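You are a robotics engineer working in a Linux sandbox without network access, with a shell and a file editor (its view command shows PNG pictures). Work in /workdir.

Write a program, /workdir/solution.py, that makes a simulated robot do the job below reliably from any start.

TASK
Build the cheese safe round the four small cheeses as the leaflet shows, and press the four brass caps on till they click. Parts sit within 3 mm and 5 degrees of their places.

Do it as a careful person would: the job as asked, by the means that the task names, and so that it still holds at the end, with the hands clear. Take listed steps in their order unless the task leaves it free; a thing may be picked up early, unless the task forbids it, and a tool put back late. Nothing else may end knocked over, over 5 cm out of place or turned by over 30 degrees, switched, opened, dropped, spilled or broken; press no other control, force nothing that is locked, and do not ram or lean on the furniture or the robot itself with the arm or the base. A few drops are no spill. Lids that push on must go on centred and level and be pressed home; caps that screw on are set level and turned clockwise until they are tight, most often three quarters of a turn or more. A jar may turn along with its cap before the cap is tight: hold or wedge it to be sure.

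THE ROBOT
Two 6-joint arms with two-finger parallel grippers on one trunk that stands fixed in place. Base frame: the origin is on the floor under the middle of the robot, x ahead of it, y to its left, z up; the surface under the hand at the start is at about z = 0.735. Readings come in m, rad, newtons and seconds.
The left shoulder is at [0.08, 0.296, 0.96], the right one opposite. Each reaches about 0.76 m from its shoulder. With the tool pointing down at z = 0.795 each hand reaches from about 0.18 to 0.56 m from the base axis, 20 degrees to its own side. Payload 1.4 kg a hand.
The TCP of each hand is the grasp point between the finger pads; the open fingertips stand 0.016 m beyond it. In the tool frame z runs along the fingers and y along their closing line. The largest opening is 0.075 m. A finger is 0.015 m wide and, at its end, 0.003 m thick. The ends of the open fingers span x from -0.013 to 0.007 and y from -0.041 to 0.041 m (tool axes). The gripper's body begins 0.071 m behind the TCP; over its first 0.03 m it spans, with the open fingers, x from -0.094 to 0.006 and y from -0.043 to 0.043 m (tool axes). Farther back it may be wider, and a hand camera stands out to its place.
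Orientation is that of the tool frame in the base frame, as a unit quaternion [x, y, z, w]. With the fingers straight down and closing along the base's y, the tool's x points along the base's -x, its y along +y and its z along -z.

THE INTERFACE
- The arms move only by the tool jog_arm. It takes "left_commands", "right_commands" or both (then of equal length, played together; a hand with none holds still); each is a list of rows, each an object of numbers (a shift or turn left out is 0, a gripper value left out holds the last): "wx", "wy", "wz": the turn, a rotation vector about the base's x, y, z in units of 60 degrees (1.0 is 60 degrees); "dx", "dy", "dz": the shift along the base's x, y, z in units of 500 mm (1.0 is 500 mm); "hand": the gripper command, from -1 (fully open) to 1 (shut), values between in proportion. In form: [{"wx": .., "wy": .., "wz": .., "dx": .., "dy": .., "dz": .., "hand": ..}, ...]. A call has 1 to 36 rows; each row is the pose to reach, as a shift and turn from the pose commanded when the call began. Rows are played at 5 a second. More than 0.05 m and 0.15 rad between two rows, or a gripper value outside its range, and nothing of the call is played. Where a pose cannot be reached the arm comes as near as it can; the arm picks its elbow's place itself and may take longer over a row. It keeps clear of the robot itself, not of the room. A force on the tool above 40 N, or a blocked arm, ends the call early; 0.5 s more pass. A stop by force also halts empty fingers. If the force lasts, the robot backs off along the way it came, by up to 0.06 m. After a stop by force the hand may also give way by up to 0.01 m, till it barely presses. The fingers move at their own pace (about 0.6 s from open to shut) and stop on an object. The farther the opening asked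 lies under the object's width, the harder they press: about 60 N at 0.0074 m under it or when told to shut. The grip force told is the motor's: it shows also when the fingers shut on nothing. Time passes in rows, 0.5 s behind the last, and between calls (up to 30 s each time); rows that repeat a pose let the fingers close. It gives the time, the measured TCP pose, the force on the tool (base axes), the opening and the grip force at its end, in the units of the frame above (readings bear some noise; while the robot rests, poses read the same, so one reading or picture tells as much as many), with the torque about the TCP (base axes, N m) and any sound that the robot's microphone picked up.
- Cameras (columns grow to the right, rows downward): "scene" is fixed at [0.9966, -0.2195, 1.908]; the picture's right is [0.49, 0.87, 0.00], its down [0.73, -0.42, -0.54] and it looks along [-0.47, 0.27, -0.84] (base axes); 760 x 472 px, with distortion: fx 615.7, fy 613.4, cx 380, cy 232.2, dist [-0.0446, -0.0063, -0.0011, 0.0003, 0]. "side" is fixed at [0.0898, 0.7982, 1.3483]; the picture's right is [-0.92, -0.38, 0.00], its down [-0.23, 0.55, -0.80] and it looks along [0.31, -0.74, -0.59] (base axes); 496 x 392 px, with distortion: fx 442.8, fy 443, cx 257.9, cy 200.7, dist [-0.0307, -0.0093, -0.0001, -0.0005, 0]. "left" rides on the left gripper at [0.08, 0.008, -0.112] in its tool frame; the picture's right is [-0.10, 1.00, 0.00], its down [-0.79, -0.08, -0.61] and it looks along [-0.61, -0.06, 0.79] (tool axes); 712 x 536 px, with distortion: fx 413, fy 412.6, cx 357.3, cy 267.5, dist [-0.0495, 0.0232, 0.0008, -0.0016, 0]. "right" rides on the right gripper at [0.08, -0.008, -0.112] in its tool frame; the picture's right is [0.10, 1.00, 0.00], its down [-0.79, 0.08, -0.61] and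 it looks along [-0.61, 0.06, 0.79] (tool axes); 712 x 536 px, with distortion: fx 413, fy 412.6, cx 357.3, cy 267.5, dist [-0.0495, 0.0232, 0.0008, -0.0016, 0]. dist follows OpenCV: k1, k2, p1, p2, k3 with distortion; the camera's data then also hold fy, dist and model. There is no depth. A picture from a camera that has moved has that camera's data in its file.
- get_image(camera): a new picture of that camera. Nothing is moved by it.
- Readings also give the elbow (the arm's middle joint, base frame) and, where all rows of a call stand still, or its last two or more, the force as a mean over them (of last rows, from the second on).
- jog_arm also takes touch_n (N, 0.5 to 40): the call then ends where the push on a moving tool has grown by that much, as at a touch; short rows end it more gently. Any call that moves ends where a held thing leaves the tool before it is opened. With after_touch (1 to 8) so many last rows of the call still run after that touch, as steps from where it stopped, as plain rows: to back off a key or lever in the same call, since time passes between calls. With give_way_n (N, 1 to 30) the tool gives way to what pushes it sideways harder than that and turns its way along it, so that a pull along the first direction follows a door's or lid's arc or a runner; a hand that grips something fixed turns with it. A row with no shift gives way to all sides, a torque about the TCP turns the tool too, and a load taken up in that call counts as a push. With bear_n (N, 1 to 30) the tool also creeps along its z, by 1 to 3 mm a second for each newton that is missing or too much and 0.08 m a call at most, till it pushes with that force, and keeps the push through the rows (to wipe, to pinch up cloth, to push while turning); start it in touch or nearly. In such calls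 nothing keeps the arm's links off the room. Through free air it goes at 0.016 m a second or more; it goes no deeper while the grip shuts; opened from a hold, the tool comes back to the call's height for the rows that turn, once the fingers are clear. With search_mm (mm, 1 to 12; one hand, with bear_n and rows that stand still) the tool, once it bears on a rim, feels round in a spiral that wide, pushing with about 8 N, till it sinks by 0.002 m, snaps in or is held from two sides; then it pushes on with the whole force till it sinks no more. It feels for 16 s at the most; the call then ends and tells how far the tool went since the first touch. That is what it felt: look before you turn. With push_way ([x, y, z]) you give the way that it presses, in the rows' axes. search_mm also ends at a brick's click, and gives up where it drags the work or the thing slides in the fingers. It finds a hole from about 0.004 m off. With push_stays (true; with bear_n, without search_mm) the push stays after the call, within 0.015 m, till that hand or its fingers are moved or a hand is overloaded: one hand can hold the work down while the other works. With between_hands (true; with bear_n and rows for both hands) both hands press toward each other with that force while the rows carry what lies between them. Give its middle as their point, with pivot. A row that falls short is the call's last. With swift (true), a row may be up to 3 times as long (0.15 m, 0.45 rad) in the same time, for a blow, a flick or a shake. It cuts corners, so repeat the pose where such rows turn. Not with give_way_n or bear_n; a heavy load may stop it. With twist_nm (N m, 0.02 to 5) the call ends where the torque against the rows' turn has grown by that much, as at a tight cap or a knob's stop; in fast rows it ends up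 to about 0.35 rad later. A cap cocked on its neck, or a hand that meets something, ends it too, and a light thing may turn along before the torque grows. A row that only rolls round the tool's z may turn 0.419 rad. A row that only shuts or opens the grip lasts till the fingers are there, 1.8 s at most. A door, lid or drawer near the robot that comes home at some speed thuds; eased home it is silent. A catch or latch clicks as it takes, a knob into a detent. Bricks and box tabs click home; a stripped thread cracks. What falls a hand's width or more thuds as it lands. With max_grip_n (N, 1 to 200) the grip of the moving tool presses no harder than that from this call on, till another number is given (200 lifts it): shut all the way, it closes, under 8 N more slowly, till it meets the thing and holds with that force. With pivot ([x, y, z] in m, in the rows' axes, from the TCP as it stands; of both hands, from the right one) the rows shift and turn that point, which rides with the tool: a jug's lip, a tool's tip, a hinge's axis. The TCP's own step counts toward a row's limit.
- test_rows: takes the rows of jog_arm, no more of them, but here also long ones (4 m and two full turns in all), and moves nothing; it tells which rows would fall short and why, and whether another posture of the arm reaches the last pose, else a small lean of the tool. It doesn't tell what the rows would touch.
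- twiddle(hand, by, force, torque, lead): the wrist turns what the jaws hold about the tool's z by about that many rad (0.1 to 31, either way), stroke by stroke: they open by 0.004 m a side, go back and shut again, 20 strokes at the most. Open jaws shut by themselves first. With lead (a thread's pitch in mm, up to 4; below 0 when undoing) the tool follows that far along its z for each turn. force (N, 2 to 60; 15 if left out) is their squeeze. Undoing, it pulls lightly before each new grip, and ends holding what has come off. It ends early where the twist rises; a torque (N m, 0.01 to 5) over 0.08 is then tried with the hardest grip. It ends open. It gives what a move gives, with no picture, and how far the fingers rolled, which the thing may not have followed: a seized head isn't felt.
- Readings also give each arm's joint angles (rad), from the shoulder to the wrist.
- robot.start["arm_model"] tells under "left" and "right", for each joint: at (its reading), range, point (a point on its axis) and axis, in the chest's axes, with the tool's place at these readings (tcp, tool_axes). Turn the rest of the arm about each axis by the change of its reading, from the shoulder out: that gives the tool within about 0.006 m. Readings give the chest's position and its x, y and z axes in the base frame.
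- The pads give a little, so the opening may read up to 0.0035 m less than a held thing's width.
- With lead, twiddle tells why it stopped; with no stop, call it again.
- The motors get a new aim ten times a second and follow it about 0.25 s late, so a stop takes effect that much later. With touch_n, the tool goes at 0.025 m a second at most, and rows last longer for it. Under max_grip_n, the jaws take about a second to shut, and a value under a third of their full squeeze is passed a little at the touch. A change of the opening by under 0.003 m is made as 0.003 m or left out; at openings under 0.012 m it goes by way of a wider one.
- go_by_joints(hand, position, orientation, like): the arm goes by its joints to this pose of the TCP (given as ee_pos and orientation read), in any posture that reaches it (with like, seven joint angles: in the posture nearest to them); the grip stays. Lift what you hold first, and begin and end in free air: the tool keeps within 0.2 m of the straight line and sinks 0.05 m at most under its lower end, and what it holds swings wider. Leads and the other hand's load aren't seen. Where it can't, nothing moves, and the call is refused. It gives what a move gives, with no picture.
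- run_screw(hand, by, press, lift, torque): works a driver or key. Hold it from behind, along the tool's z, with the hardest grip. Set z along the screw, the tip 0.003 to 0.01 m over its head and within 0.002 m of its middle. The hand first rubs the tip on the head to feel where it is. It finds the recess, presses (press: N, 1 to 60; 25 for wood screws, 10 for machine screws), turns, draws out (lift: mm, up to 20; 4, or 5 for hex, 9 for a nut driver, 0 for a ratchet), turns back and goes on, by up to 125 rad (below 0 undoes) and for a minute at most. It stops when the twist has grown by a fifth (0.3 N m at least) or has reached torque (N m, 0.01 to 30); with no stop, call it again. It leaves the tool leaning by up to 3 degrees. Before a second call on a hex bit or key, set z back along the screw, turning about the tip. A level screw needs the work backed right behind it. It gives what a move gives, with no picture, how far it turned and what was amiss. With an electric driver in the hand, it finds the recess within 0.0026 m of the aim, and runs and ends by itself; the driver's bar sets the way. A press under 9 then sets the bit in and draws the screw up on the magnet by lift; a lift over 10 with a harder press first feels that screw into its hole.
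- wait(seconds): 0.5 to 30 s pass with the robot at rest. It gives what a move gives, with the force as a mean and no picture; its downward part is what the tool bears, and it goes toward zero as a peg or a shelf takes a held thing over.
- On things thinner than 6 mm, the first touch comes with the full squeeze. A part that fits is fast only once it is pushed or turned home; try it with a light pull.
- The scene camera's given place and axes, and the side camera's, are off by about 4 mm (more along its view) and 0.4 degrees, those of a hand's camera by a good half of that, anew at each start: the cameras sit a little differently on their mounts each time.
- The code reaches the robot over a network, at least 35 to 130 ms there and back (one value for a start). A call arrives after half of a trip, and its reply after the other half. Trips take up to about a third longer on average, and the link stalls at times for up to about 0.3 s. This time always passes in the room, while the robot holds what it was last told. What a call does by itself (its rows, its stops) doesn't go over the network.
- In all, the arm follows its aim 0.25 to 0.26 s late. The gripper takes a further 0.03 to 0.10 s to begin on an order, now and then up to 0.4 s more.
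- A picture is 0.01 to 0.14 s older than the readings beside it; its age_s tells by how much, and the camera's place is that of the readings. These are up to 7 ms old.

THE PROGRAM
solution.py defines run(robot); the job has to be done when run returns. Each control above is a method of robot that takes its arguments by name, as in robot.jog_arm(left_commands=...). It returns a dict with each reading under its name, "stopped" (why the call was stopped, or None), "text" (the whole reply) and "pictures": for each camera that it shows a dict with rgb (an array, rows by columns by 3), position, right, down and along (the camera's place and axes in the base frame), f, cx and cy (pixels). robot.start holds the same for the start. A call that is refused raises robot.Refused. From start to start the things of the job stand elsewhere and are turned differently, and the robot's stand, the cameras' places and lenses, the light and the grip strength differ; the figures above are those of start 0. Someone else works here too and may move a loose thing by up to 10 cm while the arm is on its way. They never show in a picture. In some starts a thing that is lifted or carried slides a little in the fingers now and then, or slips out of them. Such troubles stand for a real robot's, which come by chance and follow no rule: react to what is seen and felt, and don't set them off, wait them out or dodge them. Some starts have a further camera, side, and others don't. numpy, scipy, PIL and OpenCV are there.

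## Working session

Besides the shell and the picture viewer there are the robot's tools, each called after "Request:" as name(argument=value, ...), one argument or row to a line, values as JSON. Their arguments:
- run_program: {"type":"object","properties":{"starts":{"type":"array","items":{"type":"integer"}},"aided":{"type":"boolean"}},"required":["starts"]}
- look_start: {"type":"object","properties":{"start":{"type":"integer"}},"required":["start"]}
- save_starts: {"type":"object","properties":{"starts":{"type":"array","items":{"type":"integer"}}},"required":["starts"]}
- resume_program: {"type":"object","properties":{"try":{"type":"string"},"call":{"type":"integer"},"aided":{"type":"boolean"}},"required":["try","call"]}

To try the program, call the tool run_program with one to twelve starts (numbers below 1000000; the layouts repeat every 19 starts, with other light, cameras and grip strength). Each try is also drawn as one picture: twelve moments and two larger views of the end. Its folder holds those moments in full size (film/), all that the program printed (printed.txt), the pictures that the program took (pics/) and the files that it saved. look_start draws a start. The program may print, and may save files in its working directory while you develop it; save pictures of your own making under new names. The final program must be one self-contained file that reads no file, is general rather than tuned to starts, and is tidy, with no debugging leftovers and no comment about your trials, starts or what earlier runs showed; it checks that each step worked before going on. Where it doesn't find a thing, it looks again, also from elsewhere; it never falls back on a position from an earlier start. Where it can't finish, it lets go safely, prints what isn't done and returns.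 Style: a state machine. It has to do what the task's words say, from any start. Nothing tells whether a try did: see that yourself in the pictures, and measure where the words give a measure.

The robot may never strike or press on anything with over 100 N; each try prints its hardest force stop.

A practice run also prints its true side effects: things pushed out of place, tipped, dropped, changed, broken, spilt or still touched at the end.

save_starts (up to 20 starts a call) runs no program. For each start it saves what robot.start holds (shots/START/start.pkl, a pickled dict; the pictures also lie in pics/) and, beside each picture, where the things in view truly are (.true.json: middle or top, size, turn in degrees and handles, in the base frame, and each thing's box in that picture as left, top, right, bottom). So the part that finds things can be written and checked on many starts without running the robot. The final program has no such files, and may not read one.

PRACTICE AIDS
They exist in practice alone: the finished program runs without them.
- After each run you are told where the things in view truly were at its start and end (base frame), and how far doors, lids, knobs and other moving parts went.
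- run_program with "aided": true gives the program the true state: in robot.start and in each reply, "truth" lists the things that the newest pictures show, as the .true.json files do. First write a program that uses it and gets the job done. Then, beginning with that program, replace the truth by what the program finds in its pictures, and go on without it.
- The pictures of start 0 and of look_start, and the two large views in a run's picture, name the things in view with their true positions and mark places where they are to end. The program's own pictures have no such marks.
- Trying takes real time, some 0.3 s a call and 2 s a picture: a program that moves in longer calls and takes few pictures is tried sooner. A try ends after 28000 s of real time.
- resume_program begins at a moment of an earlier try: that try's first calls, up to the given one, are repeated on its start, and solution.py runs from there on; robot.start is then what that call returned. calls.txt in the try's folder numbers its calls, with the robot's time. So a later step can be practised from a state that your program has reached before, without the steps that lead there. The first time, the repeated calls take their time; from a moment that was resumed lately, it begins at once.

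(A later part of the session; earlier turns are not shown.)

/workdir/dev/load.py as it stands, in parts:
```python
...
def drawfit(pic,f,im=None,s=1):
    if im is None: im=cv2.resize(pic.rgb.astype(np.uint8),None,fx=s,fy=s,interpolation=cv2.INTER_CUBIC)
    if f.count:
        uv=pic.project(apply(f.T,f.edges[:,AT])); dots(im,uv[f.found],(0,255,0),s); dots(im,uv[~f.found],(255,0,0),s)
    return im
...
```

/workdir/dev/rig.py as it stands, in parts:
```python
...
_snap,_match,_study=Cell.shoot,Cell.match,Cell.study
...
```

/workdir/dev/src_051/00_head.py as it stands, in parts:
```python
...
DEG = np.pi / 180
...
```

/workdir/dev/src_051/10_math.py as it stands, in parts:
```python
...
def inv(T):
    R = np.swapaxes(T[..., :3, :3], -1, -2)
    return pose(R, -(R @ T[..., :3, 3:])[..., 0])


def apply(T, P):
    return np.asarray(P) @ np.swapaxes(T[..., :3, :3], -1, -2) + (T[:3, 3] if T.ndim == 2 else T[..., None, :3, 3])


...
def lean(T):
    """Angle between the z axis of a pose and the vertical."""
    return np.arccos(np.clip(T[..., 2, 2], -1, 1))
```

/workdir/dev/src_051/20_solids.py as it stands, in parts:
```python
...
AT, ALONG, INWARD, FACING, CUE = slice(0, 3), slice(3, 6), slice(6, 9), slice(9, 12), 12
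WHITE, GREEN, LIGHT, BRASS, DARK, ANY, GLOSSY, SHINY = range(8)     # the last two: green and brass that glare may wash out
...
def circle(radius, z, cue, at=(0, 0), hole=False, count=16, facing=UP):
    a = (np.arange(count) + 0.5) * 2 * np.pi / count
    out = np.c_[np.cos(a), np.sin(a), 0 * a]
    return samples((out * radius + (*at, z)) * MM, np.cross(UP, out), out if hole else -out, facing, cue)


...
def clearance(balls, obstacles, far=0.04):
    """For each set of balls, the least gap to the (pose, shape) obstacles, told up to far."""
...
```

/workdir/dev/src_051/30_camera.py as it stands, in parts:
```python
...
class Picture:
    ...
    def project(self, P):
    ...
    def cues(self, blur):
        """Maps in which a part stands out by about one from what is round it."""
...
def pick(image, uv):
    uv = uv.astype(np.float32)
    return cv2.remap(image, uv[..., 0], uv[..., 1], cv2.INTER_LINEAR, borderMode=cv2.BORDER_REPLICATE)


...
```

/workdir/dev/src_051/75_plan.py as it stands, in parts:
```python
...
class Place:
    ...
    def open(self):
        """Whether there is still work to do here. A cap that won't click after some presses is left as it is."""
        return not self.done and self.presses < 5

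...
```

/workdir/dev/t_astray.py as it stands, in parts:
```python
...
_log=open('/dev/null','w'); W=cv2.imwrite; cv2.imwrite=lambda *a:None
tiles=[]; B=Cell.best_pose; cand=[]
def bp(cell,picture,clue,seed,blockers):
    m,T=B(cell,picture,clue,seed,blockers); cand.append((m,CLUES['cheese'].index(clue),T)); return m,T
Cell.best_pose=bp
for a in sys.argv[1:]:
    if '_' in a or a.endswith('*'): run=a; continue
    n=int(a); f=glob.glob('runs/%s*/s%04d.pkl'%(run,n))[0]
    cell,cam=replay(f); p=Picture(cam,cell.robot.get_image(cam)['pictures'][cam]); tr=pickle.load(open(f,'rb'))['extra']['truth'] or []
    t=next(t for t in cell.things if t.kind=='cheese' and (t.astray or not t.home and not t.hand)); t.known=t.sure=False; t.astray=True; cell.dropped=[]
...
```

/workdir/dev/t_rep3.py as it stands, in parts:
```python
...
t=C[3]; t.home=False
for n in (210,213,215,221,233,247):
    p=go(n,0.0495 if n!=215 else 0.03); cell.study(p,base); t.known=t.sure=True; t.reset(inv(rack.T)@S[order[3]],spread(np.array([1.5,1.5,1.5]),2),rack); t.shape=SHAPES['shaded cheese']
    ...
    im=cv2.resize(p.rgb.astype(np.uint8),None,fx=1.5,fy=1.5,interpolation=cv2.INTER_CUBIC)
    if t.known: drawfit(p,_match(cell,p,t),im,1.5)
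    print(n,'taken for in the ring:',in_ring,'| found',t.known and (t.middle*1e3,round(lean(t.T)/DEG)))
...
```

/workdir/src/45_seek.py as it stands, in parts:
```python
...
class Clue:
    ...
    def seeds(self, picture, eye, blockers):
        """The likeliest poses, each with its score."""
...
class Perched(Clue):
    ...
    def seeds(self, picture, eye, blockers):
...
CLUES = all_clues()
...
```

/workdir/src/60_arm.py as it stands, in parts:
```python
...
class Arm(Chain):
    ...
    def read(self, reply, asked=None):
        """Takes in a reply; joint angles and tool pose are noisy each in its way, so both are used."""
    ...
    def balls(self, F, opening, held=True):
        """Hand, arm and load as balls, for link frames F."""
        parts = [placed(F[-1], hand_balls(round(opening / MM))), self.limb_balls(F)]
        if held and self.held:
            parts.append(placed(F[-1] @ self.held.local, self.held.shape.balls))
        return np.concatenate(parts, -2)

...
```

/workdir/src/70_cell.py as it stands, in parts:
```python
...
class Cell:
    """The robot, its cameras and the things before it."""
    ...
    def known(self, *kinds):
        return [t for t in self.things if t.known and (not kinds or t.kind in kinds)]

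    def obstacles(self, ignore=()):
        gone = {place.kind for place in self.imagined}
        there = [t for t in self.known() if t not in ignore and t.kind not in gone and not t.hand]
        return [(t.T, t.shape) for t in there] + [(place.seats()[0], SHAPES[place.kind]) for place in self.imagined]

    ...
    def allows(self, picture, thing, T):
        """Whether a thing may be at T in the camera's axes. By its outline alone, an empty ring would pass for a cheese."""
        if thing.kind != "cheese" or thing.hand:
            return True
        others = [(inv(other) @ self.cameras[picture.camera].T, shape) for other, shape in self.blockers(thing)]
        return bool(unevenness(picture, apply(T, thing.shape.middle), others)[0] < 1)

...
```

View /workdir/v/a.png

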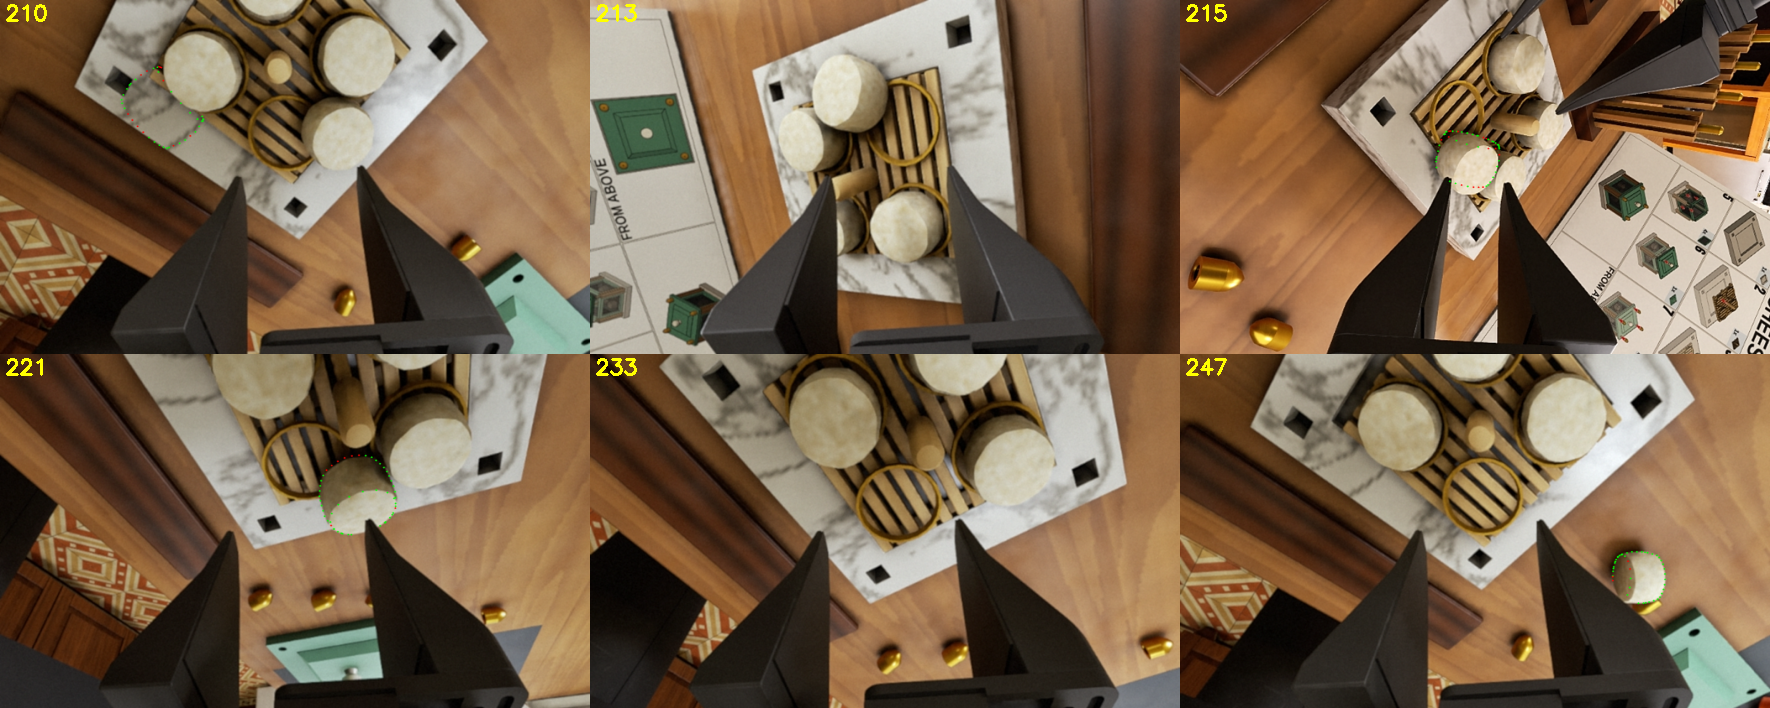

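```bash
cd /workdir; python3 - <<'EOF'
s=open('dev/t_rep3.py').read()
s=s.replace("for n in (210,213","""B=Cell.best_pose
def bp(cell,picture,clue,seed,blockers):
    m,T=B(cell,picture,clue,seed,blockers); core = apply(T, clue.shape.middle + 0.7 * (clue.shape.balls[:, :3] - clue.shape.middle)); eye=cell.cameras[picture.camera].T
    sc=[s for s,U_ in clue.seeds(picture,eye,blockers) if np.allclose(U_,seed)]
    y=np.percentile(pick(picture.cues(0)[BRASS],picture.project(apply(inv(eye)@T,clue.shape.middle)+circle(12,0,ANY,count=16)[:,AT])[None]),(20,50))
    print('   c%d'%CLUES['cheese'].index(clue),'score %.2f merit %.2f'%(sc[0],m),apply(seed,clue.shape.middle)*1e3,apply(T,clue.shape.middle)*1e3,'lean %.0f'%(lean(T)/DEG),'clear %.1f'%(1e3*clearance(np.c_[core, 0 * core[:, 0]][None], cell.obstacles())[0]),cell.allows(picture,t,inv(eye)@T),y); return m,T
Cell.best_pose=bp
for n in (210,213""")
s=s.replace("    if t.known: drawfit","    for o in cell.known('cheese','rack'): drawfit(p,_match(cell,p,o),im,1.5)\n    if t.known: drawfit")
open('dev/t_rep3.py','w').write(s)
EOF
python3 dev/t_rep3.py | head -50
```

```text
turned 0.23541512825169966
[np.float32(3.7890253), np.float32(0.12210274), np.float32(inf), np.float32(0.15836716)]
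   c3 score 1.00 merit 0.41 [431.88 115.44 779.48] [436.05 108.27 777.92] lean 10 clear 0.7 False [0.26 0.35]
   c3 score 0.94 merit 0.59 [423.82  11.45 779.44] [426.99   7.92 781.13] lean 2 clear 5.6 True [0.37 0.44]
   c3 score 0.93 merit 0.45 [447.88 107.43 779.49] [448.79 106.16 778.32] lean 12 clear -1.1 False [0.23 0.37]
   c3 score 0.93 merit 0.67 [419.84  43.45 779.45] [421.14  42.63 779.52] lean 13 clear 2.0 True [0.37 0.41]
   c4 score 0.98 merit 0.72 [435.88 107.44 786.98] [429.36 103.85 788.27] lean 89 clear 3.8 False [0.37 0.39]
   c4 score 0.95 merit 0.65 [423.87  91.45 786.97] [426.77  92.6  784.9 ] lean 92 clear -1.6 True [0.44 0.47]
   c4 score 0.93 merit 0.77 [419.86  75.45 786.97] [424.83  80.33 784.79] lean 98 clear 0.1 True [0.46 0.46]
   c4 score 0.93 merit 0.68 [415.84  51.45 786.96] [423.88  44.11 786.49] lean 95 clear 5.9 True [0.37 0.39]
210 taken for in the ring: False | found (array([424.43,  80.51, 783.67]), 97)
   c3 score 0.68 merit 0.27 [567.86  63.36 779.52] [569.85  66.21 781.71] lean 3 clear 9.5 True [1.65 1.83]
   c3 score 0.64 merit 0.53 [471.82   3.42 779.47] [465.73   1.8  775.7 ] lean 13 clear -1.9 False [0.67 1.12]
   c3 score 0.50 merit 0.19 [567.83  19.36 779.51] [563.57  17.78 776.08] lean 4 clear 3.6 True [0.27 1.73]
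   c3 score 0.50 merit 0.04 [567.85  47.36 779.52] [563.5   48.58 774.83] lean 2 clear 2.8 True [0.12 1.83]
   c4 score 0.67 merit 0.27 [563.83  15.36 787.  ] [567.83  15.3  795.34] lean 76 clear 18.1 True [1.8  1.83]
   c4 score 0.67 merit 0.29 [567.84  39.36 787.01] [572.05  39.97 793.05] lean 85 clear 16.0 True [1.76 1.82]
   c4 score 0.66 merit 0.40 [563.86  63.36 787.02] [563.01  66.75 786.29] lean 96 clear 9.1 True [0.61 1.81]
   c4 score 0.47 merit 0.26 [567.79 -40.64 786.98] [572.74 -39.6  792.1 ] lean 87 clear 15.2 True [1.47 1.53]
213 taken for in the ring: False | found False
   c3 score 0.85 merit 0.14 [471.89 127.44 779.52] [466.81 123.38 771.46] lean 3 clear -0.8 True [0.46 1.51]
   c3 score 0.82 merit 0.00 [451.89 123.45 779.51] [451.89 123.45 779.51] lean 0 clear 7.9 True [0.43 2.21]
   c3 score 0.77 merit 0.86 [463.8   -4.56 779.47] [472.99  -8.92 783.89] lean 12 clear 6.6 True [0.37 0.46]
   c3 score 0.76 merit 0.12 [503.89 127.42 779.53] [506.8  123.18 777.87] lean 10 clear 4.4 True [0.31 1.89]
   c4 score 0.86 merit 0.73 [459.8  -12.55 786.96] [464.03 -10.37 791.72] lean 89 clear 11.2 True [0.41 0.55]
   c4 score 0.82 merit 0.29 [463.88 119.44 787.02] [469.26 118.13 788.74] lean 93 clear 11.7 True [1.94 2.07]
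   c4 score 0.81 merit 0.36 [479.89 123.43 787.02] [478.48 129.35 791.98] lean 100 clear 14.7 True [2.12 2.17]
   c4 score 0.78 merit 0.35 [495.89 123.42 787.03] [498.84 123.37 791.02] lean 97 clear 13.8 True [1.73 2.04]
215 taken for in the ring: False | found (array([472.91,  -9.14, 783.81]), 13)
   c1 score 0.47 merit 0.00 [475.  -55.  755.5] [475.  -55.  755.5] lean 90 clear -6.4 False [0.24 0.36]
   c2 score 0.47 merit 0.00 [475.19 -55.   757.19] [475.19 -55.   757.19] lean 45 clear -5.9 False [0.25 0.35]
   c3 score 0.98 merit 0.50 [475.82  -0.57 779.47] [475.96   1.29 780.15] lean 15 clear 2.2 True [0.52 1.19]
   c3 score 0.85 merit 0.27 [407.88  79.48 779.48] [407.61  84.64 777.76] lean 5 clear 5.1 False [0.42 0.45]
   c3 score 0.66 merit 0.25 [403.87  63.48 779.47] [407.26  65.51 776.78] lean 10 clear 3.3 False [0.32 0.39]
   c3 score 0.63 merit 0.33 [407.8  -40.52 779.43] [409.47 -36.6  777.46] lean 9 clear 4.0 True [0.07 1.19]
   c4 score 0.97 merit 0.67 [471.83   7.44 786.97] [475.23   2.68 790.86] lean 72 clear 7.8 True [0.35 1.  ]
   c4 score 0.80 merit 0.48 [411.87  71.48 786.98] [412.01  72.3  786.28] lean 89 clear 6.2 True [0.36 0.4 ]
   c4 score 0.75 merit 0.41 [503.8  -40.58 786.96] [501.25 -46.34 791.17] lean 93 clear 14.2 True [0.93 1.  ]
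   c4 score 0.73 merit 0.34 [447.8  -40.55 786.94] [451.16 -47.32 792.67] lean 81 clear 15.7 True [1.07 1.18]
221 taken for in the ring: False | found False
   c0 score 0.45 merit 0.00 [ 570. -455.  753.] [ 570. -455.  753.] lean 0 clear 40.0 True [-0.17 -0.15]
   c1 score 0.52 merit 0.00 [ 570.  -505.   755.5] [ 570.  -505.   755.5] lean 90 clear 40.0 False [-0.14 -0.13]
   c1 score 0.52 merit 0.00 [ 575.  -475.   755.5] [ 575.  -475.   755.5] lean 90 clear 40.0 True [-0.15 -0.14]
   c1 score 0.50 merit 0.00 [ 565.  -460.   755.5] [ 565.  -460.   755.5] lean 90 clear 40.0 True [-0.15 -0.14]
   c1 score 0.45 merit 0.00 [ 575.  -445.   755.5] [ 575.  -445.   755.5] lean 90 clear 40.0 True [-0.18 -0.15]
   c2 score 0.52 merit 0.00 [ 570.19 -505.    757.19] [ 570.19 -505.    757.19] lean 45 clear 40.0 True [-0.15 -0.14]
   c2 score 0.52 merit 0.00 [ 575.19 -475.    757.19] [ 575.19 -475.    757.19] lean 45 clear 40.0 True [-0.14 -0.14]
   c2 score 0.50 merit 0.00 [ 565.19 -460.    757.19] [ 565.19 -460.    757.19] lean 45 clear 40.0 True [-0.15 -0.14]
   c2 score 0.45 merit 0.00 [ 575.19 -445.    757.19] [ 575.19 -445.    757.19] lean 45 clear 40.0 True [-0.16 -0.14]
   c3 score 0.92 merit 0.52 [419.88  55.47 779.47] [423.99  51.35 780.89] lean 12 clear 3.2 True [0.35 0.38]
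```

View /workdir/v/a.png

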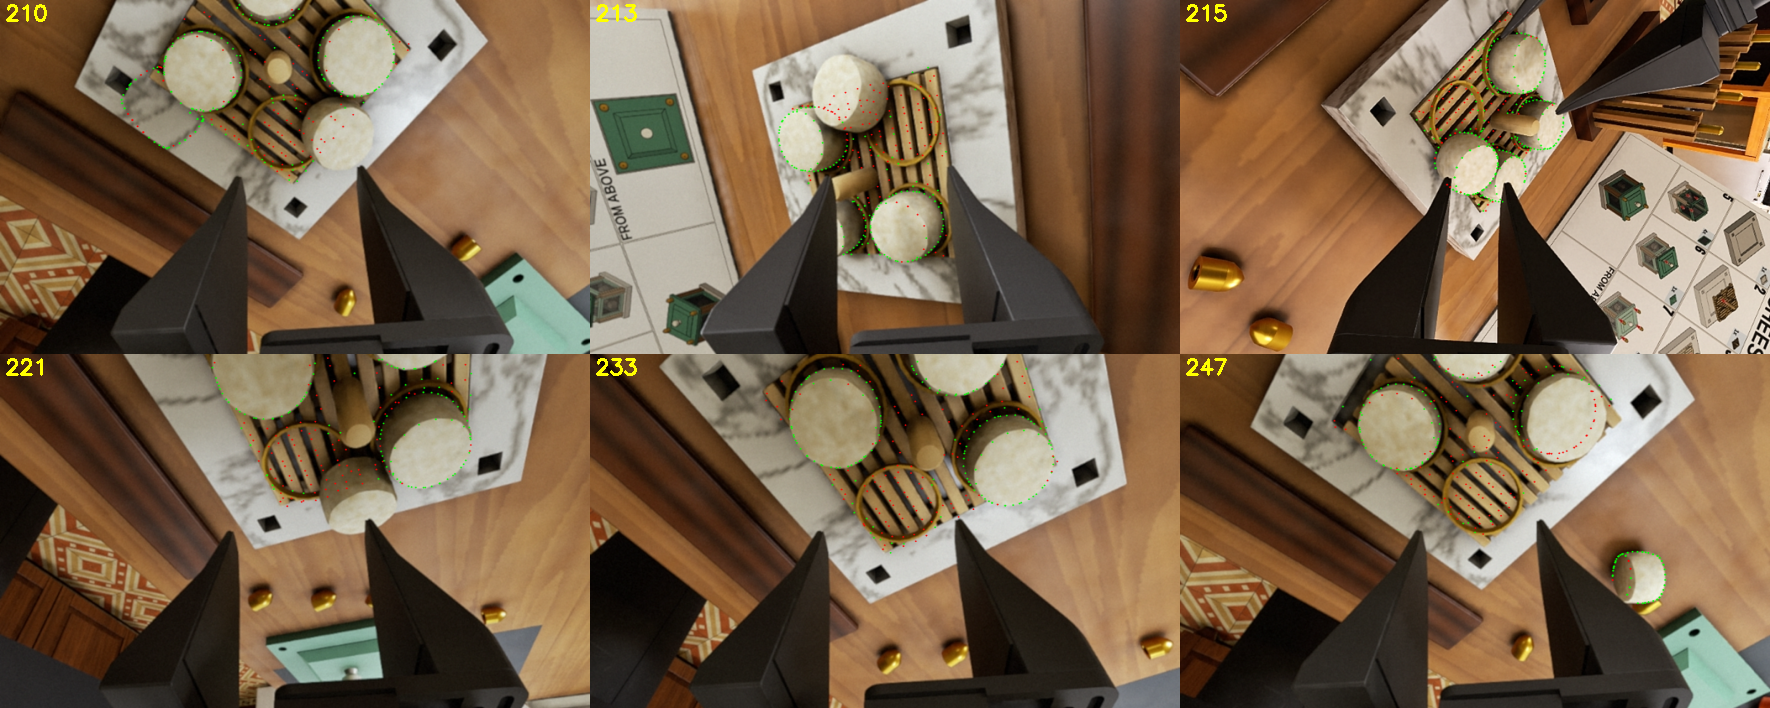

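```bash
cd /workdir && ls -la . src dev | head -120 && cmp solution.py dev/final_051.py && echo same
```

```text
.:
total 172
drwxr-xr-x   9 agent agent   4096 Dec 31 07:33 .
drwxr-xr-x  22 root  root    4096 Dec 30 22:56 ..
drwxr-xr-x   5 agent agent   4096 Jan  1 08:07 dev
drwxr-xr-x   2 agent agent   4096 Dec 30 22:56 pics
drwxr-xr-x 146 agent agent   4096 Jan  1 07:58 runs
drwxr-xr-x  40 agent agent   4096 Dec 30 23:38 shots
-rw-r--r--   1 agent agent 138096 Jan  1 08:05 solution.py
drwxr-xr-x   2 agent agent   4096 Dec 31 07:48 src
drwxr-xr-x   3 agent agent   4096 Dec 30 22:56 start0
drwxr-xr-x   2 agent agent   4096 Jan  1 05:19 v

dev:
total 1672
drwxr-xr-x 5 agent agent    4096 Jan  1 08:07 .
drwxr-xr-x 9 agent agent    4096 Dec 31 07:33 ..
drwxr-xr-x 2 agent agent    4096 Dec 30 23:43 __pycache__
-rw-r--r-- 1 agent agent    3396 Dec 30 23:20 armfit.py
-rw-r--r-- 1 agent agent     910 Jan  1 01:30 assemble.py
-rw-r--r-- 1 agent agent     414 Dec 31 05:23 base.py
-rw-r--r-- 1 agent agent 1198510 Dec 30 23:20 basefits.pkl
-rw-r--r-- 1 agent agent     216 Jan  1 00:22 batch.py
-rw-r--r-- 1 agent agent    1004 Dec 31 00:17 calib.py
-rw-r--r-- 1 agent agent   52214 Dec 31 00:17 calib_016.pkl
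-rw-r--r-- 1 agent agent    1769 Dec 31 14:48 capfeat.py
-rw-r--r-- 1 agent agent    1638 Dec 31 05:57 capfit.py
-rw-r--r-- 1 agent agent    1297 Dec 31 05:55 caps.py
drwxr-xr-x 2 agent agent    4096 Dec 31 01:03 cells
-rw-r--r-- 1 agent agent    3628 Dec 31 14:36 chain.py
-rw-r--r-- 1 agent agent     336 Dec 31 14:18 chl.py
-rw-r--r-- 1 agent agent     939 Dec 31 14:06 chs.py
-rw-r--r-- 1 agent agent       6 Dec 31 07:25 clock27.txt
-rw-r--r-- 1 agent agent    1852 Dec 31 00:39 det.py
-rw-r--r-- 1 agent agent    2126 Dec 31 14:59 droptest.py
-rw-r--r-- 1 agent agent     381 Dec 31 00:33 ed.py
-rw-r--r-- 1 agent agent    3353 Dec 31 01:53 edges.py
-rw-r--r-- 1 agent agent     888 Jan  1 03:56 ends.py
-rw-r--r-- 1 agent agent     770 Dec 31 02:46 err.py
-rw-r--r-- 1 agent agent    3422 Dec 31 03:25 fake.py
-rw-r--r-- 1 agent agent    2488 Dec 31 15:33 fall.py
-rw-r--r-- 1 agent agent     625 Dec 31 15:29 fallv.py
-rw-r--r-- 1 agent agent    1430 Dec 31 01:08 feas.py
-rw-r--r-- 1 agent agent     197 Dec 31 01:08 feas.sh
-rw-r--r-- 1 agent agent  138096 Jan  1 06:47 final_051.py
-rw-r--r-- 1 agent agent    3626 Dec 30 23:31 finger.pkl
-rw-r--r-- 1 agent agent    4302 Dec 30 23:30 fingerfit.py
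-rw-r--r-- 1 agent agent    2464 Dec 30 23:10 fit0.py
-rw-r--r-- 1 agent agent     397 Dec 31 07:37 flip.py
-rw-r--r-- 1 agent agent    1575 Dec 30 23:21 geom.py
-rw-r--r-- 1 agent agent    1408 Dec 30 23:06 kin_check.py
-rwxr-xr-x 1 agent agent     549 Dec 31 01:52 lg.sh
-rw-r--r-- 1 agent agent    3917 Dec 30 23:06 lib0.py
-rw-r--r-- 1 agent agent     852 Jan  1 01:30 load.py
-rw-r--r-- 1 agent agent    1228 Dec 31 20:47 mid.py
-rw-r--r-- 1 agent agent     712 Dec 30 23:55 ortho.py
-rw-r--r-- 1 agent agent    2769 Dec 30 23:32 partfit.py
-rw-r--r-- 1 agent agent     562 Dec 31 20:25 pics.py
-rw-r--r-- 1 agent agent     784 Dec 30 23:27 plot.py
-rw-r--r-- 1 agent agent     556 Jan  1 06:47 ps.py
-rw-r--r-- 1 agent agent    1097 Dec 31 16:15 rescue.py
-rw-r--r-- 1 agent agent   10472 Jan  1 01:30 rig.py
-rw-r--r-- 1 agent agent     584 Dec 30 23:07 sheet.py
-rw-r--r-- 1 agent agent     642 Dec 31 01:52 show.py
-rw-r--r-- 1 agent agent     146 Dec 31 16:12 sm.sh
drwxr-xr-x 2 agent agent    4096 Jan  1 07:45 src_051
-rw-r--r-- 1 agent agent    1284 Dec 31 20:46 t.py
-rw-r--r-- 1 agent agent     240 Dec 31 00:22 t2.py
-rw-r--r-- 1 agent agent    1627 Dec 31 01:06 t3.py
-rw-r--r-- 1 agent agent    1315 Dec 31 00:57 t4.py
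-rw-r--r-- 1 agent agent     882 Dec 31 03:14 t5.py
-rw-r--r-- 1 agent agent    1650 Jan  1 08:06 t_astray.py
-rw-r--r-- 1 agent agent    1576 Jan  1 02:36 t_flip.py
-rw-r--r-- 1 agent agent     920 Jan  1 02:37 t_flip2.py
-rw-r--r-- 1 agent agent    1590 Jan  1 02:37 t_flip3.py
-rw-r--r-- 1 agent agent    2255 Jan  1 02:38 t_flip4.py
-rw-r--r-- 1 agent agent    1579 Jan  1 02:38 t_flip5.py
-rw-r--r-- 1 agent agent    1281 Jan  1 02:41 t_flip6.py
-rw-r--r-- 1 agent agent    2540 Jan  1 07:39 t_rep.py
-rw-r--r-- 1 agent agent    2592 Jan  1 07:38 t_rep2.py
-rw-r--r-- 1 agent agent    3052 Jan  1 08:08 t_rep3.py
-rw-r--r-- 1 agent agent    1621 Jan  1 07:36 t_smooth.py
-rw-r--r-- 1 agent agent    1498 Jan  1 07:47 t_str.py
-rw-r--r-- 1 agent agent    1066 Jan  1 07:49 t_str2.py
-rw-r--r-- 1 agent agent    1162 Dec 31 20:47 tab.py
-rw-r--r-- 1 agent agent    1085 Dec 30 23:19 tmpmodels.py
-rw-r--r-- 1 agent agent     678 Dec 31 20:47 tp.py
-rw-r--r-- 1 agent agent     402 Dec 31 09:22 tr.py
-rw-r--r-- 1 agent agent     712 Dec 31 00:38 truth.py
-rw-r--r-- 1 agent agent    1052 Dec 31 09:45 why.py
-rw-r--r-- 1 agent agent    1436 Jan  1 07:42 x_aim.py
-rw-r--r-- 1 agent agent    1296 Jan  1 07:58 x_drop.py
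-rw-r--r-- 1 agent agent     668 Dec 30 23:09 zoom.py

src:
total 172
drwxr-xr-x 2 agent agent  4096 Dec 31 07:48 .
drwxr-xr-x 9 agent agent  4096 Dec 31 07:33 ..
-rw-r--r-- 1 agent agent   425 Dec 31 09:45 00_head.py
-rw-r--r-- 1 agent agent  2681 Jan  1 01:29 10_math.py
-rw-r--r-- 1 agent agent  8079 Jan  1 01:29 20_solids.py
-rw-r--r-- 1 agent agent  7004 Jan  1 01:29 25_parts.py
-rw-r--r-- 1 agent agent  3140 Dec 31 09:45 26_hand.py
-rw-r--r-- 1 agent agent  4022 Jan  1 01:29 30_camera.py
-rw-r--r-- 1 agent agent  6258 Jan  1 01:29 40_fit.py
-rw-r--r-- 1 agent agent 14377 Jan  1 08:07 45_seek.py
-rw-r--r-- 1 agent agent  9859 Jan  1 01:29 50_belief.py
-rw-r--r-- 1 agent agent 17039 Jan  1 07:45 60_arm.py
-rw-r--r-- 1 agent agent 26203 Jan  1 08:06 70_cell.py
-rw-r--r-- 1 agent agent 17084 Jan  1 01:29 75_plan.py
-rw-r--r-- 1 agent agent 26708 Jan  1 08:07 80_build.py
same
```

```bash
cd /workdir && cat src/45_seek* && cat dev/t_rep3.py
```

```text
# ---------------------------------------------------------------- seeking a thing anywhere on the table

PALE, MINT, GOLD, WALNUT, STRIPED, OAK = range(6)
TABLE_TOP = np.array([(0.205, -0.56), (0.88, 0.56)])
LYING = {"cap": pose(ry(np.pi / 2), (-0.011, 0, 0.009)), "cheese": pose(ry(np.pi / 2), (-0.013, 0, 0.0205))}


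def spots(xs, ys, zs):
    return np.array(list(itertools.product(*map(np.atleast_1d, (xs, ys, zs)))), float)


def fence(half_x, half_y, z):
    """Spots round a rectangle."""
    share = np.array([-0.7, 0, 0.7])
    return np.vstack([spots((-half_x, half_x), share * half_y, z), spots(share * half_x, (-half_y, half_y), z)])


def hoop(radius, z):
    return circle(radius, z, ANY, count=8)[:, AT] / MM


def hollowness(picture, T):
    """For a cap at T in the camera's axes, open end forward: 1 if a hole shows in an evenly lit rim, -1 if none does."""
    rings = [picture.project(apply(T, P * MM))[None] for P in (np.vstack([hoop(2, 0), hoop(4.5, 0)]), hoop(7, 0))]
    hole, rim = (np.log(pick(picture.rgb, uv)[..., 1] + 12) for uv in rings)
    facing = np.clip(unit(T[:3, 3]) @ T[:3, 2] / 0.3 - 0.7, 0, 1)
    return facing * np.clip(2 * np.log(np.abs(hole - rim.mean()).mean() / (1.2 * rim.std() + 0.07) + 0.01), -1, 1)


def unevenness(picture, middles, others=()):
    """For points in the camera's axes: how the brightness varies round each, where some other bodies don't hide it.
    It is below 1 on a cheese, and above on the rack's slats or where too little shows."""
    P = middles.reshape(-1, 1, 3) + spots(*[np.arange(-12, 13, 3) * MM] * 2, 0)
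    shown = picture.shows(P) & ~hidden(others, P.reshape(-1, 3)).reshape(P.shape[:2])
    light = np.where(shown, pick(picture.cues(0)[LIGHT], picture.project(P)), np.nan).reshape(-1, 9, 9)
    steps = np.maximum(np.abs(np.diff(light, axis=1))[:, :, 1:], np.abs(np.diff(light, axis=2))[:, 1:]).reshape(-1, 64)
    count = np.isfinite(steps).sum(1)
    return np.where(count > 15, np.sort(steps)[np.arange(len(steps)), (0.7 * count).astype(int)], np.inf)


def clutter(picture, eye, spot):
    """Nought if the table round a spot is plain; more if its colours change, as in a pattern on the floor."""
    rings = np.array([circle(r, 0, ANY, count=24)[:, AT] for r in (18, 23, 28, 34)]) + (*spot[:2], TABLE)
    colours = np.stack([pick(picture.cues(0)[cue], picture.project(apply(inv(eye), rings))) for cue in (GREEN, BRASS)])
    return 8 * max(0.0, np.percentile(np.linalg.norm(colours - np.roll(colours, 1, -1), axis=0), 40) - 0.08)


def unexplained(picture, eye, bodies):
    """A map of the pixels that none of some bodies covers; each is a pose and its solids."""
    mask = np.pad(np.zeros(picture.size[::-1] - 2, np.uint8), 1, constant_values=1)
    for T, solids in bodies:
        for solid in solids:
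            P = apply(inv(eye) @ T, solid.corners)
            if P[:, 2].min() > 0.02 and np.abs(picture.project(P)).max() < 1e4:
                cv2.fillConvexPoly(mask, cv2.convexHull(picture.project(P).astype(np.int32)), 1)
    return 1 - cv2.dilate(mask, np.ones((3, 3))).astype(np.float32)


class Clue:
    """One way for a thing to lie on the table, and the colours that it shows then.
    Marks are (spots in mm, tint, weight): with a negative weight the tint should end before those spots."""

    def __init__(self, shape, step, yaws, marks, rest=np.eye(4), loose=(0.7, 0.2), least=0.3, worth=0.0, rare=False):
        self.shape, self.step, self.rest, self.loose = shape, step * MM, rest, loose
        self.rare = rare                            # a thing lies this way only after a fall
        self.least, self.worth = least, worth       # the score that a seed needs, and the merit that a find needs
        self.yaws = np.array(yaws) * DEG
        self.marks = [(P * MM, tint, weight) for P, tint, weight in marks]

    def doubt(self, T, sideways, yaw):
        """The covariance of a pose that lies this way, give or take mm and degrees on the table."""
        A = adjoint(inv(T) @ pose(None, apply(T, self.shape.middle)))
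        return A @ spread(np.array([sideways, sideways, self.loose[0]]), np.array([self.loose[1], self.loose[1], yaw])) @ A.T

    def seeds(self, picture, eye, blockers):
        """The likeliest poses, each with its score."""
        free = unexplained(picture, eye, [(T, shape.solids) for T, shape in blockers])
        xs, ys = (np.arange(a, b, self.step) for a, b in TABLE_TOP.T)
        grid = spots(xs, ys, TABLE)
        seen = apply(inv(eye), grid).astype(np.float32)
        shown = picture.shows(seen, -30)
        if not shown.any():
            return []
        grid, seen = grid[shown], seen[shown]
        scores = np.zeros((len(self.yaws), len(grid)))
        for P, tint, weight in self.marks:
            image = np.where(free > 0, picture.tints[tint], np.float32(0.3))
            for score, yaw in zip(scores, self.yaws):
                uv = picture.project((P @ rz(yaw).T @ eye[:3, :3]).astype(np.float32)[:, None] + seen)
                parts = np.array_split(uv, 1 + len(grid) // 30000, 1)
                score += weight * np.hstack([pick(image, part) for part in parts]).mean(0)
        return self.peaks(grid, scores)

    def peaks(self, grid, scores):
        """The best poses that lie apart, from the scores for each yaw at some spots."""
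        best, found = scores.max(0), []
        while len(found) < 24 and best.max() > self.least:
            k = best.argmax()
            found.append((best[k], pose(rz(self.yaws[scores[:, k].argmax()]), grid[k]) @ self.rest))
            best[np.linalg.norm(grid - grid[k], axis=1) < max(3.5 * self.step, 0.015)] = 0
        return found


class Perched(Clue):
    """A cheese that has come down on the base or the rack. It is sought as an even blob that stands out all round,
    and is yellower than the marble."""

    def __init__(self, rest):
        super().__init__(SHAPES["shaded cheese"], 4, [0], (), moved(rest, UP * 0.032), (3, 8), worth=1.18, rare=True)

    def seeds(self, picture, eye, blockers):
        below = (SHAPES["base"], SHAPES["rack"])
        free = unexplained(picture, eye, [(T, shape.solids) for T, shape in blockers if shape not in below])
        base = next(T for T, shape in blockers if shape is below[0])
        grid = apply(base, spots(*[np.arange(-0.084, 0.085, self.step)] * 2, 0))
        middles = apply(inv(eye), grid + UP * apply(self.rest, self.shape.middle)[2])
        inner, outer = (picture.project(middles[:, None] + circle(r, 0, ANY, count=16)[:, AT]) for r in (12, 28))
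        step = np.linalg.norm(np.log((pick(picture.rgb, inner) + 12) / (pick(picture.rgb, outer) + 12)), axis=-1)
        yellow = np.percentile(pick(picture.cues(0)[BRASS], inner), 20, axis=1)
        even = picture.shows(middles, 20) & (unevenness(picture, middles) < 1) & pick(free, inner).all(1)
        cream = even & (yellow > yellow[even].min(initial=9) + 0.25)
        return self.peaks(grid, (np.minimum(step / 0.4, 1).mean(1) * cream)[None])


class Fallen(Clue):
    """A post or a panel that has fallen, and may lie or lean in any way. It is sought as a few rods, in several views at once.
    A rod is its two ends, the way that it faces, its width, the cue in which it stands out (below zero, sinks in) and a weight.
    A view is a picture, the camera's pose and the pixels that nothing else accounts for."""

    def __init__(self, shape, rest, turns, tint, rods):
        super().__init__(shape, 4, (), (), rest, (3, 3))
        self.turns = turns          # about its middle: what the rods don't tell apart
        self.rods = [(np.linspace(a, b, 6) * MM, np.array(facing), width * MM, *rest) for a, b, facing, width, *rest in rods]
        self.tint, self.anchors = tint, np.vstack([rod[0] for rod in self.rods])
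        self.waist, self.corners = pose(None, shape.middle), box(*np.c_[shape.low, shape.high] / MM).corners

    def turned(self, T, R, way=(0, 0, 0)):
        return T @ self.waist @ pose(R, way) @ inv(self.waist)

    def laid(self, view, spot, count, rng):
        """Random poses low over the table near a spot, each with a point of a rod on a pixel of its tint."""
        picture, eye, free = view
        uv = np.argwhere(free * picture.tints[self.tint] > 0.5)[:, ::-1]
        if not len(uv):
            return np.zeros((0, 4, 4))
        rays = (picture.rays(uv) @ eye[:3, :3].T)[rng.integers(len(uv), size=count)]
        R = Rotation.from_quat(rng.normal(size=(count, 4)))
        anchors = R.apply(self.anchors[rng.integers(len(self.anchors), size=count)])
        heights = TABLE + rng.exponential(0.02, count) + anchors[:, 2] - (R.as_matrix()[:, 2] @ self.corners.T).min(1)
        P = eye[:3, 3] + rays * ((heights - eye[2, 3]) / np.minimum(rays[:, 2], -0.01))[:, None]
        return pose(R.as_matrix(), P - anchors)[np.linalg.norm((P - spot)[:, :2], axis=1) < 0.25]

    def score(self, view, T, blur):
        picture, eye, free = view
        score, tint, T = np.zeros(len(T)), picture.tints[self.tint], (inv(eye) @ T).astype(np.float32)
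        for P, facing, width, cue, weight in self.rods:
            P = apply(T, P.astype(np.float32))
            side = np.cross(unit(P[:, -1] - P[:, 0]), unit(P[:, 2]))
            frontal = np.clip(-3 * (T[:, :3, :3] @ facing * unit(P[:, 2])).sum(1) - 0.6, 0, 1) if facing.any() else 1
            worth, image = np.linalg.norm(side, axis=1) * frontal, picture.cues(blur)[abs(cue)]
            left, middle, right = (picture.project(P + k * width * unit(side)[:, None]) for k in (-1, 0, 1))
            a, b = (np.clip(np.sign(cue) * (pick(image, middle) - pick(image, uv)), -1, 1) for uv in (left, right))
            own = pick(tint, middle) if cue > 0 else pick(tint, left) * pick(tint, right)
            score += weight * worth * ((own * (np.minimum(a, b) + 0.25 * (a + b) + 0.1) - 0.25) * pick(free, middle)).mean(1)
        return score

    def guesses(self, views, spot, obstacles, rng):
        """Breeds the best of many random poses. Gives a few that differ."""
        T = np.vstack([self.laid(view, spot, 300000 // len(views), rng) for view in views])
        for size in (3, 3, 2, 2, 1.5, 1, 1, 0.6, 0.4, 0) if len(T) else ():
            parts = np.array_split(T, 1 + len(T) // 9000)
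            score = np.hstack([sum(self.score(view, part, 2 if size > 1 else 0) for view in views) for part in parts])
            T, score = T[np.argsort(-score)[:2000]], -np.sort(-score)[:2000]
            balls = placed(T, self.shape.balls[::4])
            score += 20 * np.minimum(np.minimum(clearance(balls, obstacles, 0), balls[..., 2].min(1) - TABLE) + 0.005, 0)
            middles, best = (T @ self.waist)[:, :3, 3], []
            while len(best) < 40 * size + 3 and score.max() > -np.inf:
                best.append(score.argmax())
                parallel = T[:, :3, 2] @ T[best[-1], :3, 2] > 0.98
                score[parallel & (np.linalg.norm(middles - middles[best[-1]], axis=1) < 0.008)] = -np.inf
            T = np.repeat(T[best], 80 if size else 1, 0)
            d = rng.normal(size=(len(T), 6)) * size * rng.uniform(0, 2, (len(T), 6)) * (np.arange(len(T)) % 80 > 0)[:, None]
            T = self.turned(T, Rotation.from_rotvec(d[:, 3:] * 2 * DEG).as_matrix(), d[:, :3] * 1.5 * MM)
        return T


def all_clues():
    card = np.vstack([spots(149 * t, (-180, -60, 60, 180), 5 + 257 * t) for t in (0.1, 0.5, 0.9)])
    beside_card = np.vstack([spots(149 * t, (-240, 240), 5 + 257 * t) for t in (0.1, 0.5, 0.9)])
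    leaning = pose(ry(np.pi / 4), (-0.009, 0, 0.013))
    pins, rails, square = (-78, -26, 26, 78), (-75, -25, 25, 75), range(0, 90, 10)
    return {
        "leaflet": [Clue(SHAPES["leaflet"], 14, range(-36, 37, 6), [
            (card, PALE, 0.6), (spots((15, 170), (-190, 0, 190), 3), PALE, 0.4), (beside_card, PALE, -0.3),
            (fence(118, 235, 0) + (95, 0, 0), PALE, -0.5)], least=0.25, worth=1.0)],
        "base": [Clue(SHAPES["base"], 9, square, [
            (fence(76, 76, 28), PALE, 0.6), (spots((-40, 0, 40), (-40, 0, 40), 21), PALE, 0.4),
            (fence(112, 112, 14), PALE, -0.8)])],
        "roof": [Clue(SHAPES["roof"], 9, square, [
            (fence(74, 74, PLATE), MINT, 0.6), (fence(38, 38, 23), MINT, 0.4), (fence(102, 102, 5), MINT, -0.8)])],
        "holder": [Clue(row_shape("holder"), 6, range(-30, 31, 6), [
            (spots(rails, (-52, -20, 20, 52), 109), MINT, 0.6), (spots(rails, (-53, 53), (50, 85)), MINT, 0.4),
            (spots(rails, (-75, 75), 112), MINT, -0.35), (spots((-97, 97), (-40, 0, 40), 112), MINT, -0.35)], least=0.2)],
        "stand": [Clue(row_shape("stand"), 6, range(48, 133, 7), [
            (spots(pins, 0, (136, 142, 148)), GOLD, 0.5), (spots(pins, 0, (50, 80, 110)), GOLD, 0.2),
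            (fence(99, 21, 14), WALNUT, 0.5), (spots((-104, -52, 0, 52, 104), 0, 146), GOLD, -0.3),
            (fence(122, 44, 4), WALNUT, -0.4)], least=0.15)],
        "rack": [Clue(SHAPES["rack"], 7, square, [
            (spots((-42, -20, 20, 42), (-42, -20, 20, 42), 9), STRIPED, 1), (fence(72, 72, 5), STRIPED, -1)], least=0.2)],
        "cheese": [Clue(SHAPES["cheese"], 5, [0], [(hoop(11, 24), PALE, 1), (hoop(36, 17), PALE, -0.8)],
                        shift(0, 0, 0.005), (4, 10), 0.45),
                   *(Clue(SHAPES["cheese"], 5, [0], [(hoop(9, 24), PALE, 1), (hoop(36, 20), PALE, -0.8)],
                          rest, (2, 8), 0.45, rare=True) for rest in (LYING["cheese"], leaning)),
                   Perched(np.eye(4)), Perched(LYING["cheese"])],
        "cap": [Clue(SHAPES["bare cap"], 3, [0], [(hoop(5.5, 9), GOLD, 1), (hoop(22, 9), GOLD, -1)], rest, (1, 2), 0.45, 0.75)
                for rest in (LYING["cap"], np.eye(4))]}


CLUES = all_clues()
FALLEN = {"post": Fallen(SHAPES["whole post"], pose(ry(np.pi / 2), (0, 0, 0.011)),
                         [rz(roll * DEG) @ rx(flip) for roll in (-15, 0, 15) for flip in (0, np.pi)], OAK,
                         [((0, 0, 129), (0, 0, 144), (0, 0, 0), 8, BRASS, 0.3)]
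                         + [(9 * out + 22 * UP, 9 * out + 118 * UP, out, 6.5, -LIGHT, 1) for out in about_z(4)[:, :3, 0]]),
          "panel": Fallen(SHAPES["panel"], np.eye(4), [np.eye(3)], MINT,
                          [((54 * s, 0, 19), (54 * s, 0, 90), (0, 0, 0), 13, GREEN, 0.3) for s in (1, -1)]
                          + [((-38, 0, z), (38, 0, z), (0, 0, 0), 13, GREEN, 0.3) for z in (6.5, 102.5)])}
exec(open('/workdir/dev/rig.py').read())
class R: start=None; Refused=Exception
b,state=load_builder(R(),'054_start918273/b0189.pkl'); cell=b.cell
const={}
for n in (377,378):
    c,cam=replay('runs/054_start918273/s%04d.pkl'%n); p=Picture(cam,c.robot.get_image(cam)['pictures'][cam]); a=c.arms[cam]; const[cam]=inv(a.reported(a.q))@p.given; cell.lenses[cam]=p
def pic(n):
    f=glob.glob('runs/053_start918273/pics/%03d_*.png'%n)[0]; d=json.load(open(f[:-4]+'.json')); d['rgb']=cv2.imread(f)[:,:,::-1]; return Picture(f.split('_')[-1][:-4],d)
def go(n,opening=None):
    p=pic(n); a=cell.arms[p.camera]; a.advance(a.joints_for_reported(p.given@inv(const[p.camera])))
    if opening: a.opening=opening
    CALLS[0]=n; return p
_log=open('/dev/null','w'); W=cv2.imwrite; cv2.imwrite=lambda *a:None
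tiles=[]; rack=cell.known('rack')[0]; base=cell.known('base')[0]
p=go(210); cell.study(p,base); eye=cell.cameras['left'].T
if _match(cell,p,rack).share<.6: rack.local=rack.local@pose(rz(np.pi/2)); print('turned',_match(cell,p,rack).share)
S=[pl.seats()[0] for pl in b.steps[1]]; u=[unevenness(p,apply(inv(eye)@s,(0,0,.013)))[0] for s in S]; print(u)
order=np.argsort(np.where(np.isfinite(u),u,0)); C=[t for t in cell.things if t.kind=='cheese']
for t,k in zip(C,order): t.reset(inv(rack.T)@S[k],spread(1,1),rack); t.home=True; t.shape=SHAPES['shaded cheese']
t=C[3]; t.home=False
B=Cell.best_pose
def bp(cell,picture,clue,seed,blockers):
    m,T=B(cell,picture,clue,seed,blockers); core = apply(T, clue.shape.middle + 0.7 * (clue.shape.balls[:, :3] - clue.shape.middle)); eye=cell.cameras[picture.camera].T
    sc=[s for s,U_ in clue.seeds(picture,eye,blockers) if np.allclose(U_,seed)]
    y=np.percentile(pick(picture.cues(0)[BRASS],picture.project(apply(inv(eye)@T,clue.shape.middle)+circle(12,0,ANY,count=16)[:,AT])[None]),(20,50))
    print('   c%d'%CLUES['cheese'].index(clue),'score %.2f merit %.2f'%(sc[0],m),apply(seed,clue.shape.middle)*1e3,apply(T,clue.shape.middle)*1e3,'lean %.0f'%(lean(T)/DEG),'clear %.1f'%(1e3*clearance(np.c_[core, 0 * core[:, 0]][None], cell.obstacles())[0]),cell.allows(picture,t,inv(eye)@T),y); return m,T
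Cell.best_pose=bp
for n in (210,213,215,221,233,247):
    p=go(n,0.0495 if n!=215 else 0.03); cell.study(p,base); t.known=t.sure=True; t.reset(inv(rack.T)@S[order[3]],spread(np.array([1.5,1.5,1.5]),2),rack); t.shape=SHAPES['shaded cheese']
    in_ring=cell.study(p,t).get(t); t.known=t.sure=False; t.astray=True; cell.dropped=[]; cell.seek(p,'cheese',[])
    im=cv2.resize(p.rgb.astype(np.uint8),None,fx=1.5,fy=1.5,interpolation=cv2.INTER_CUBIC)
    for o in cell.known('cheese','rack'): drawfit(p,_match(cell,p,o),im,1.5)
    if t.known: drawfit(p,_match(cell,p,t),im,1.5)
    print(n,'taken for in the ring:',in_ring,'| found',t.known and (t.middle*1e3,round(lean(t.T)/DEG)))
    im=cv2.resize(im[:640],(590,354),interpolation=cv2.INTER_AREA); cv2.putText(im,str(n),(5,20),0,.7,(255,255,0),2); tiles.append(im)
W('/workdir/v/a.png',np.vstack([np.hstack(tiles[i:i+3]) for i in range(0,len(tiles),3)])[:,:,::-1])
```

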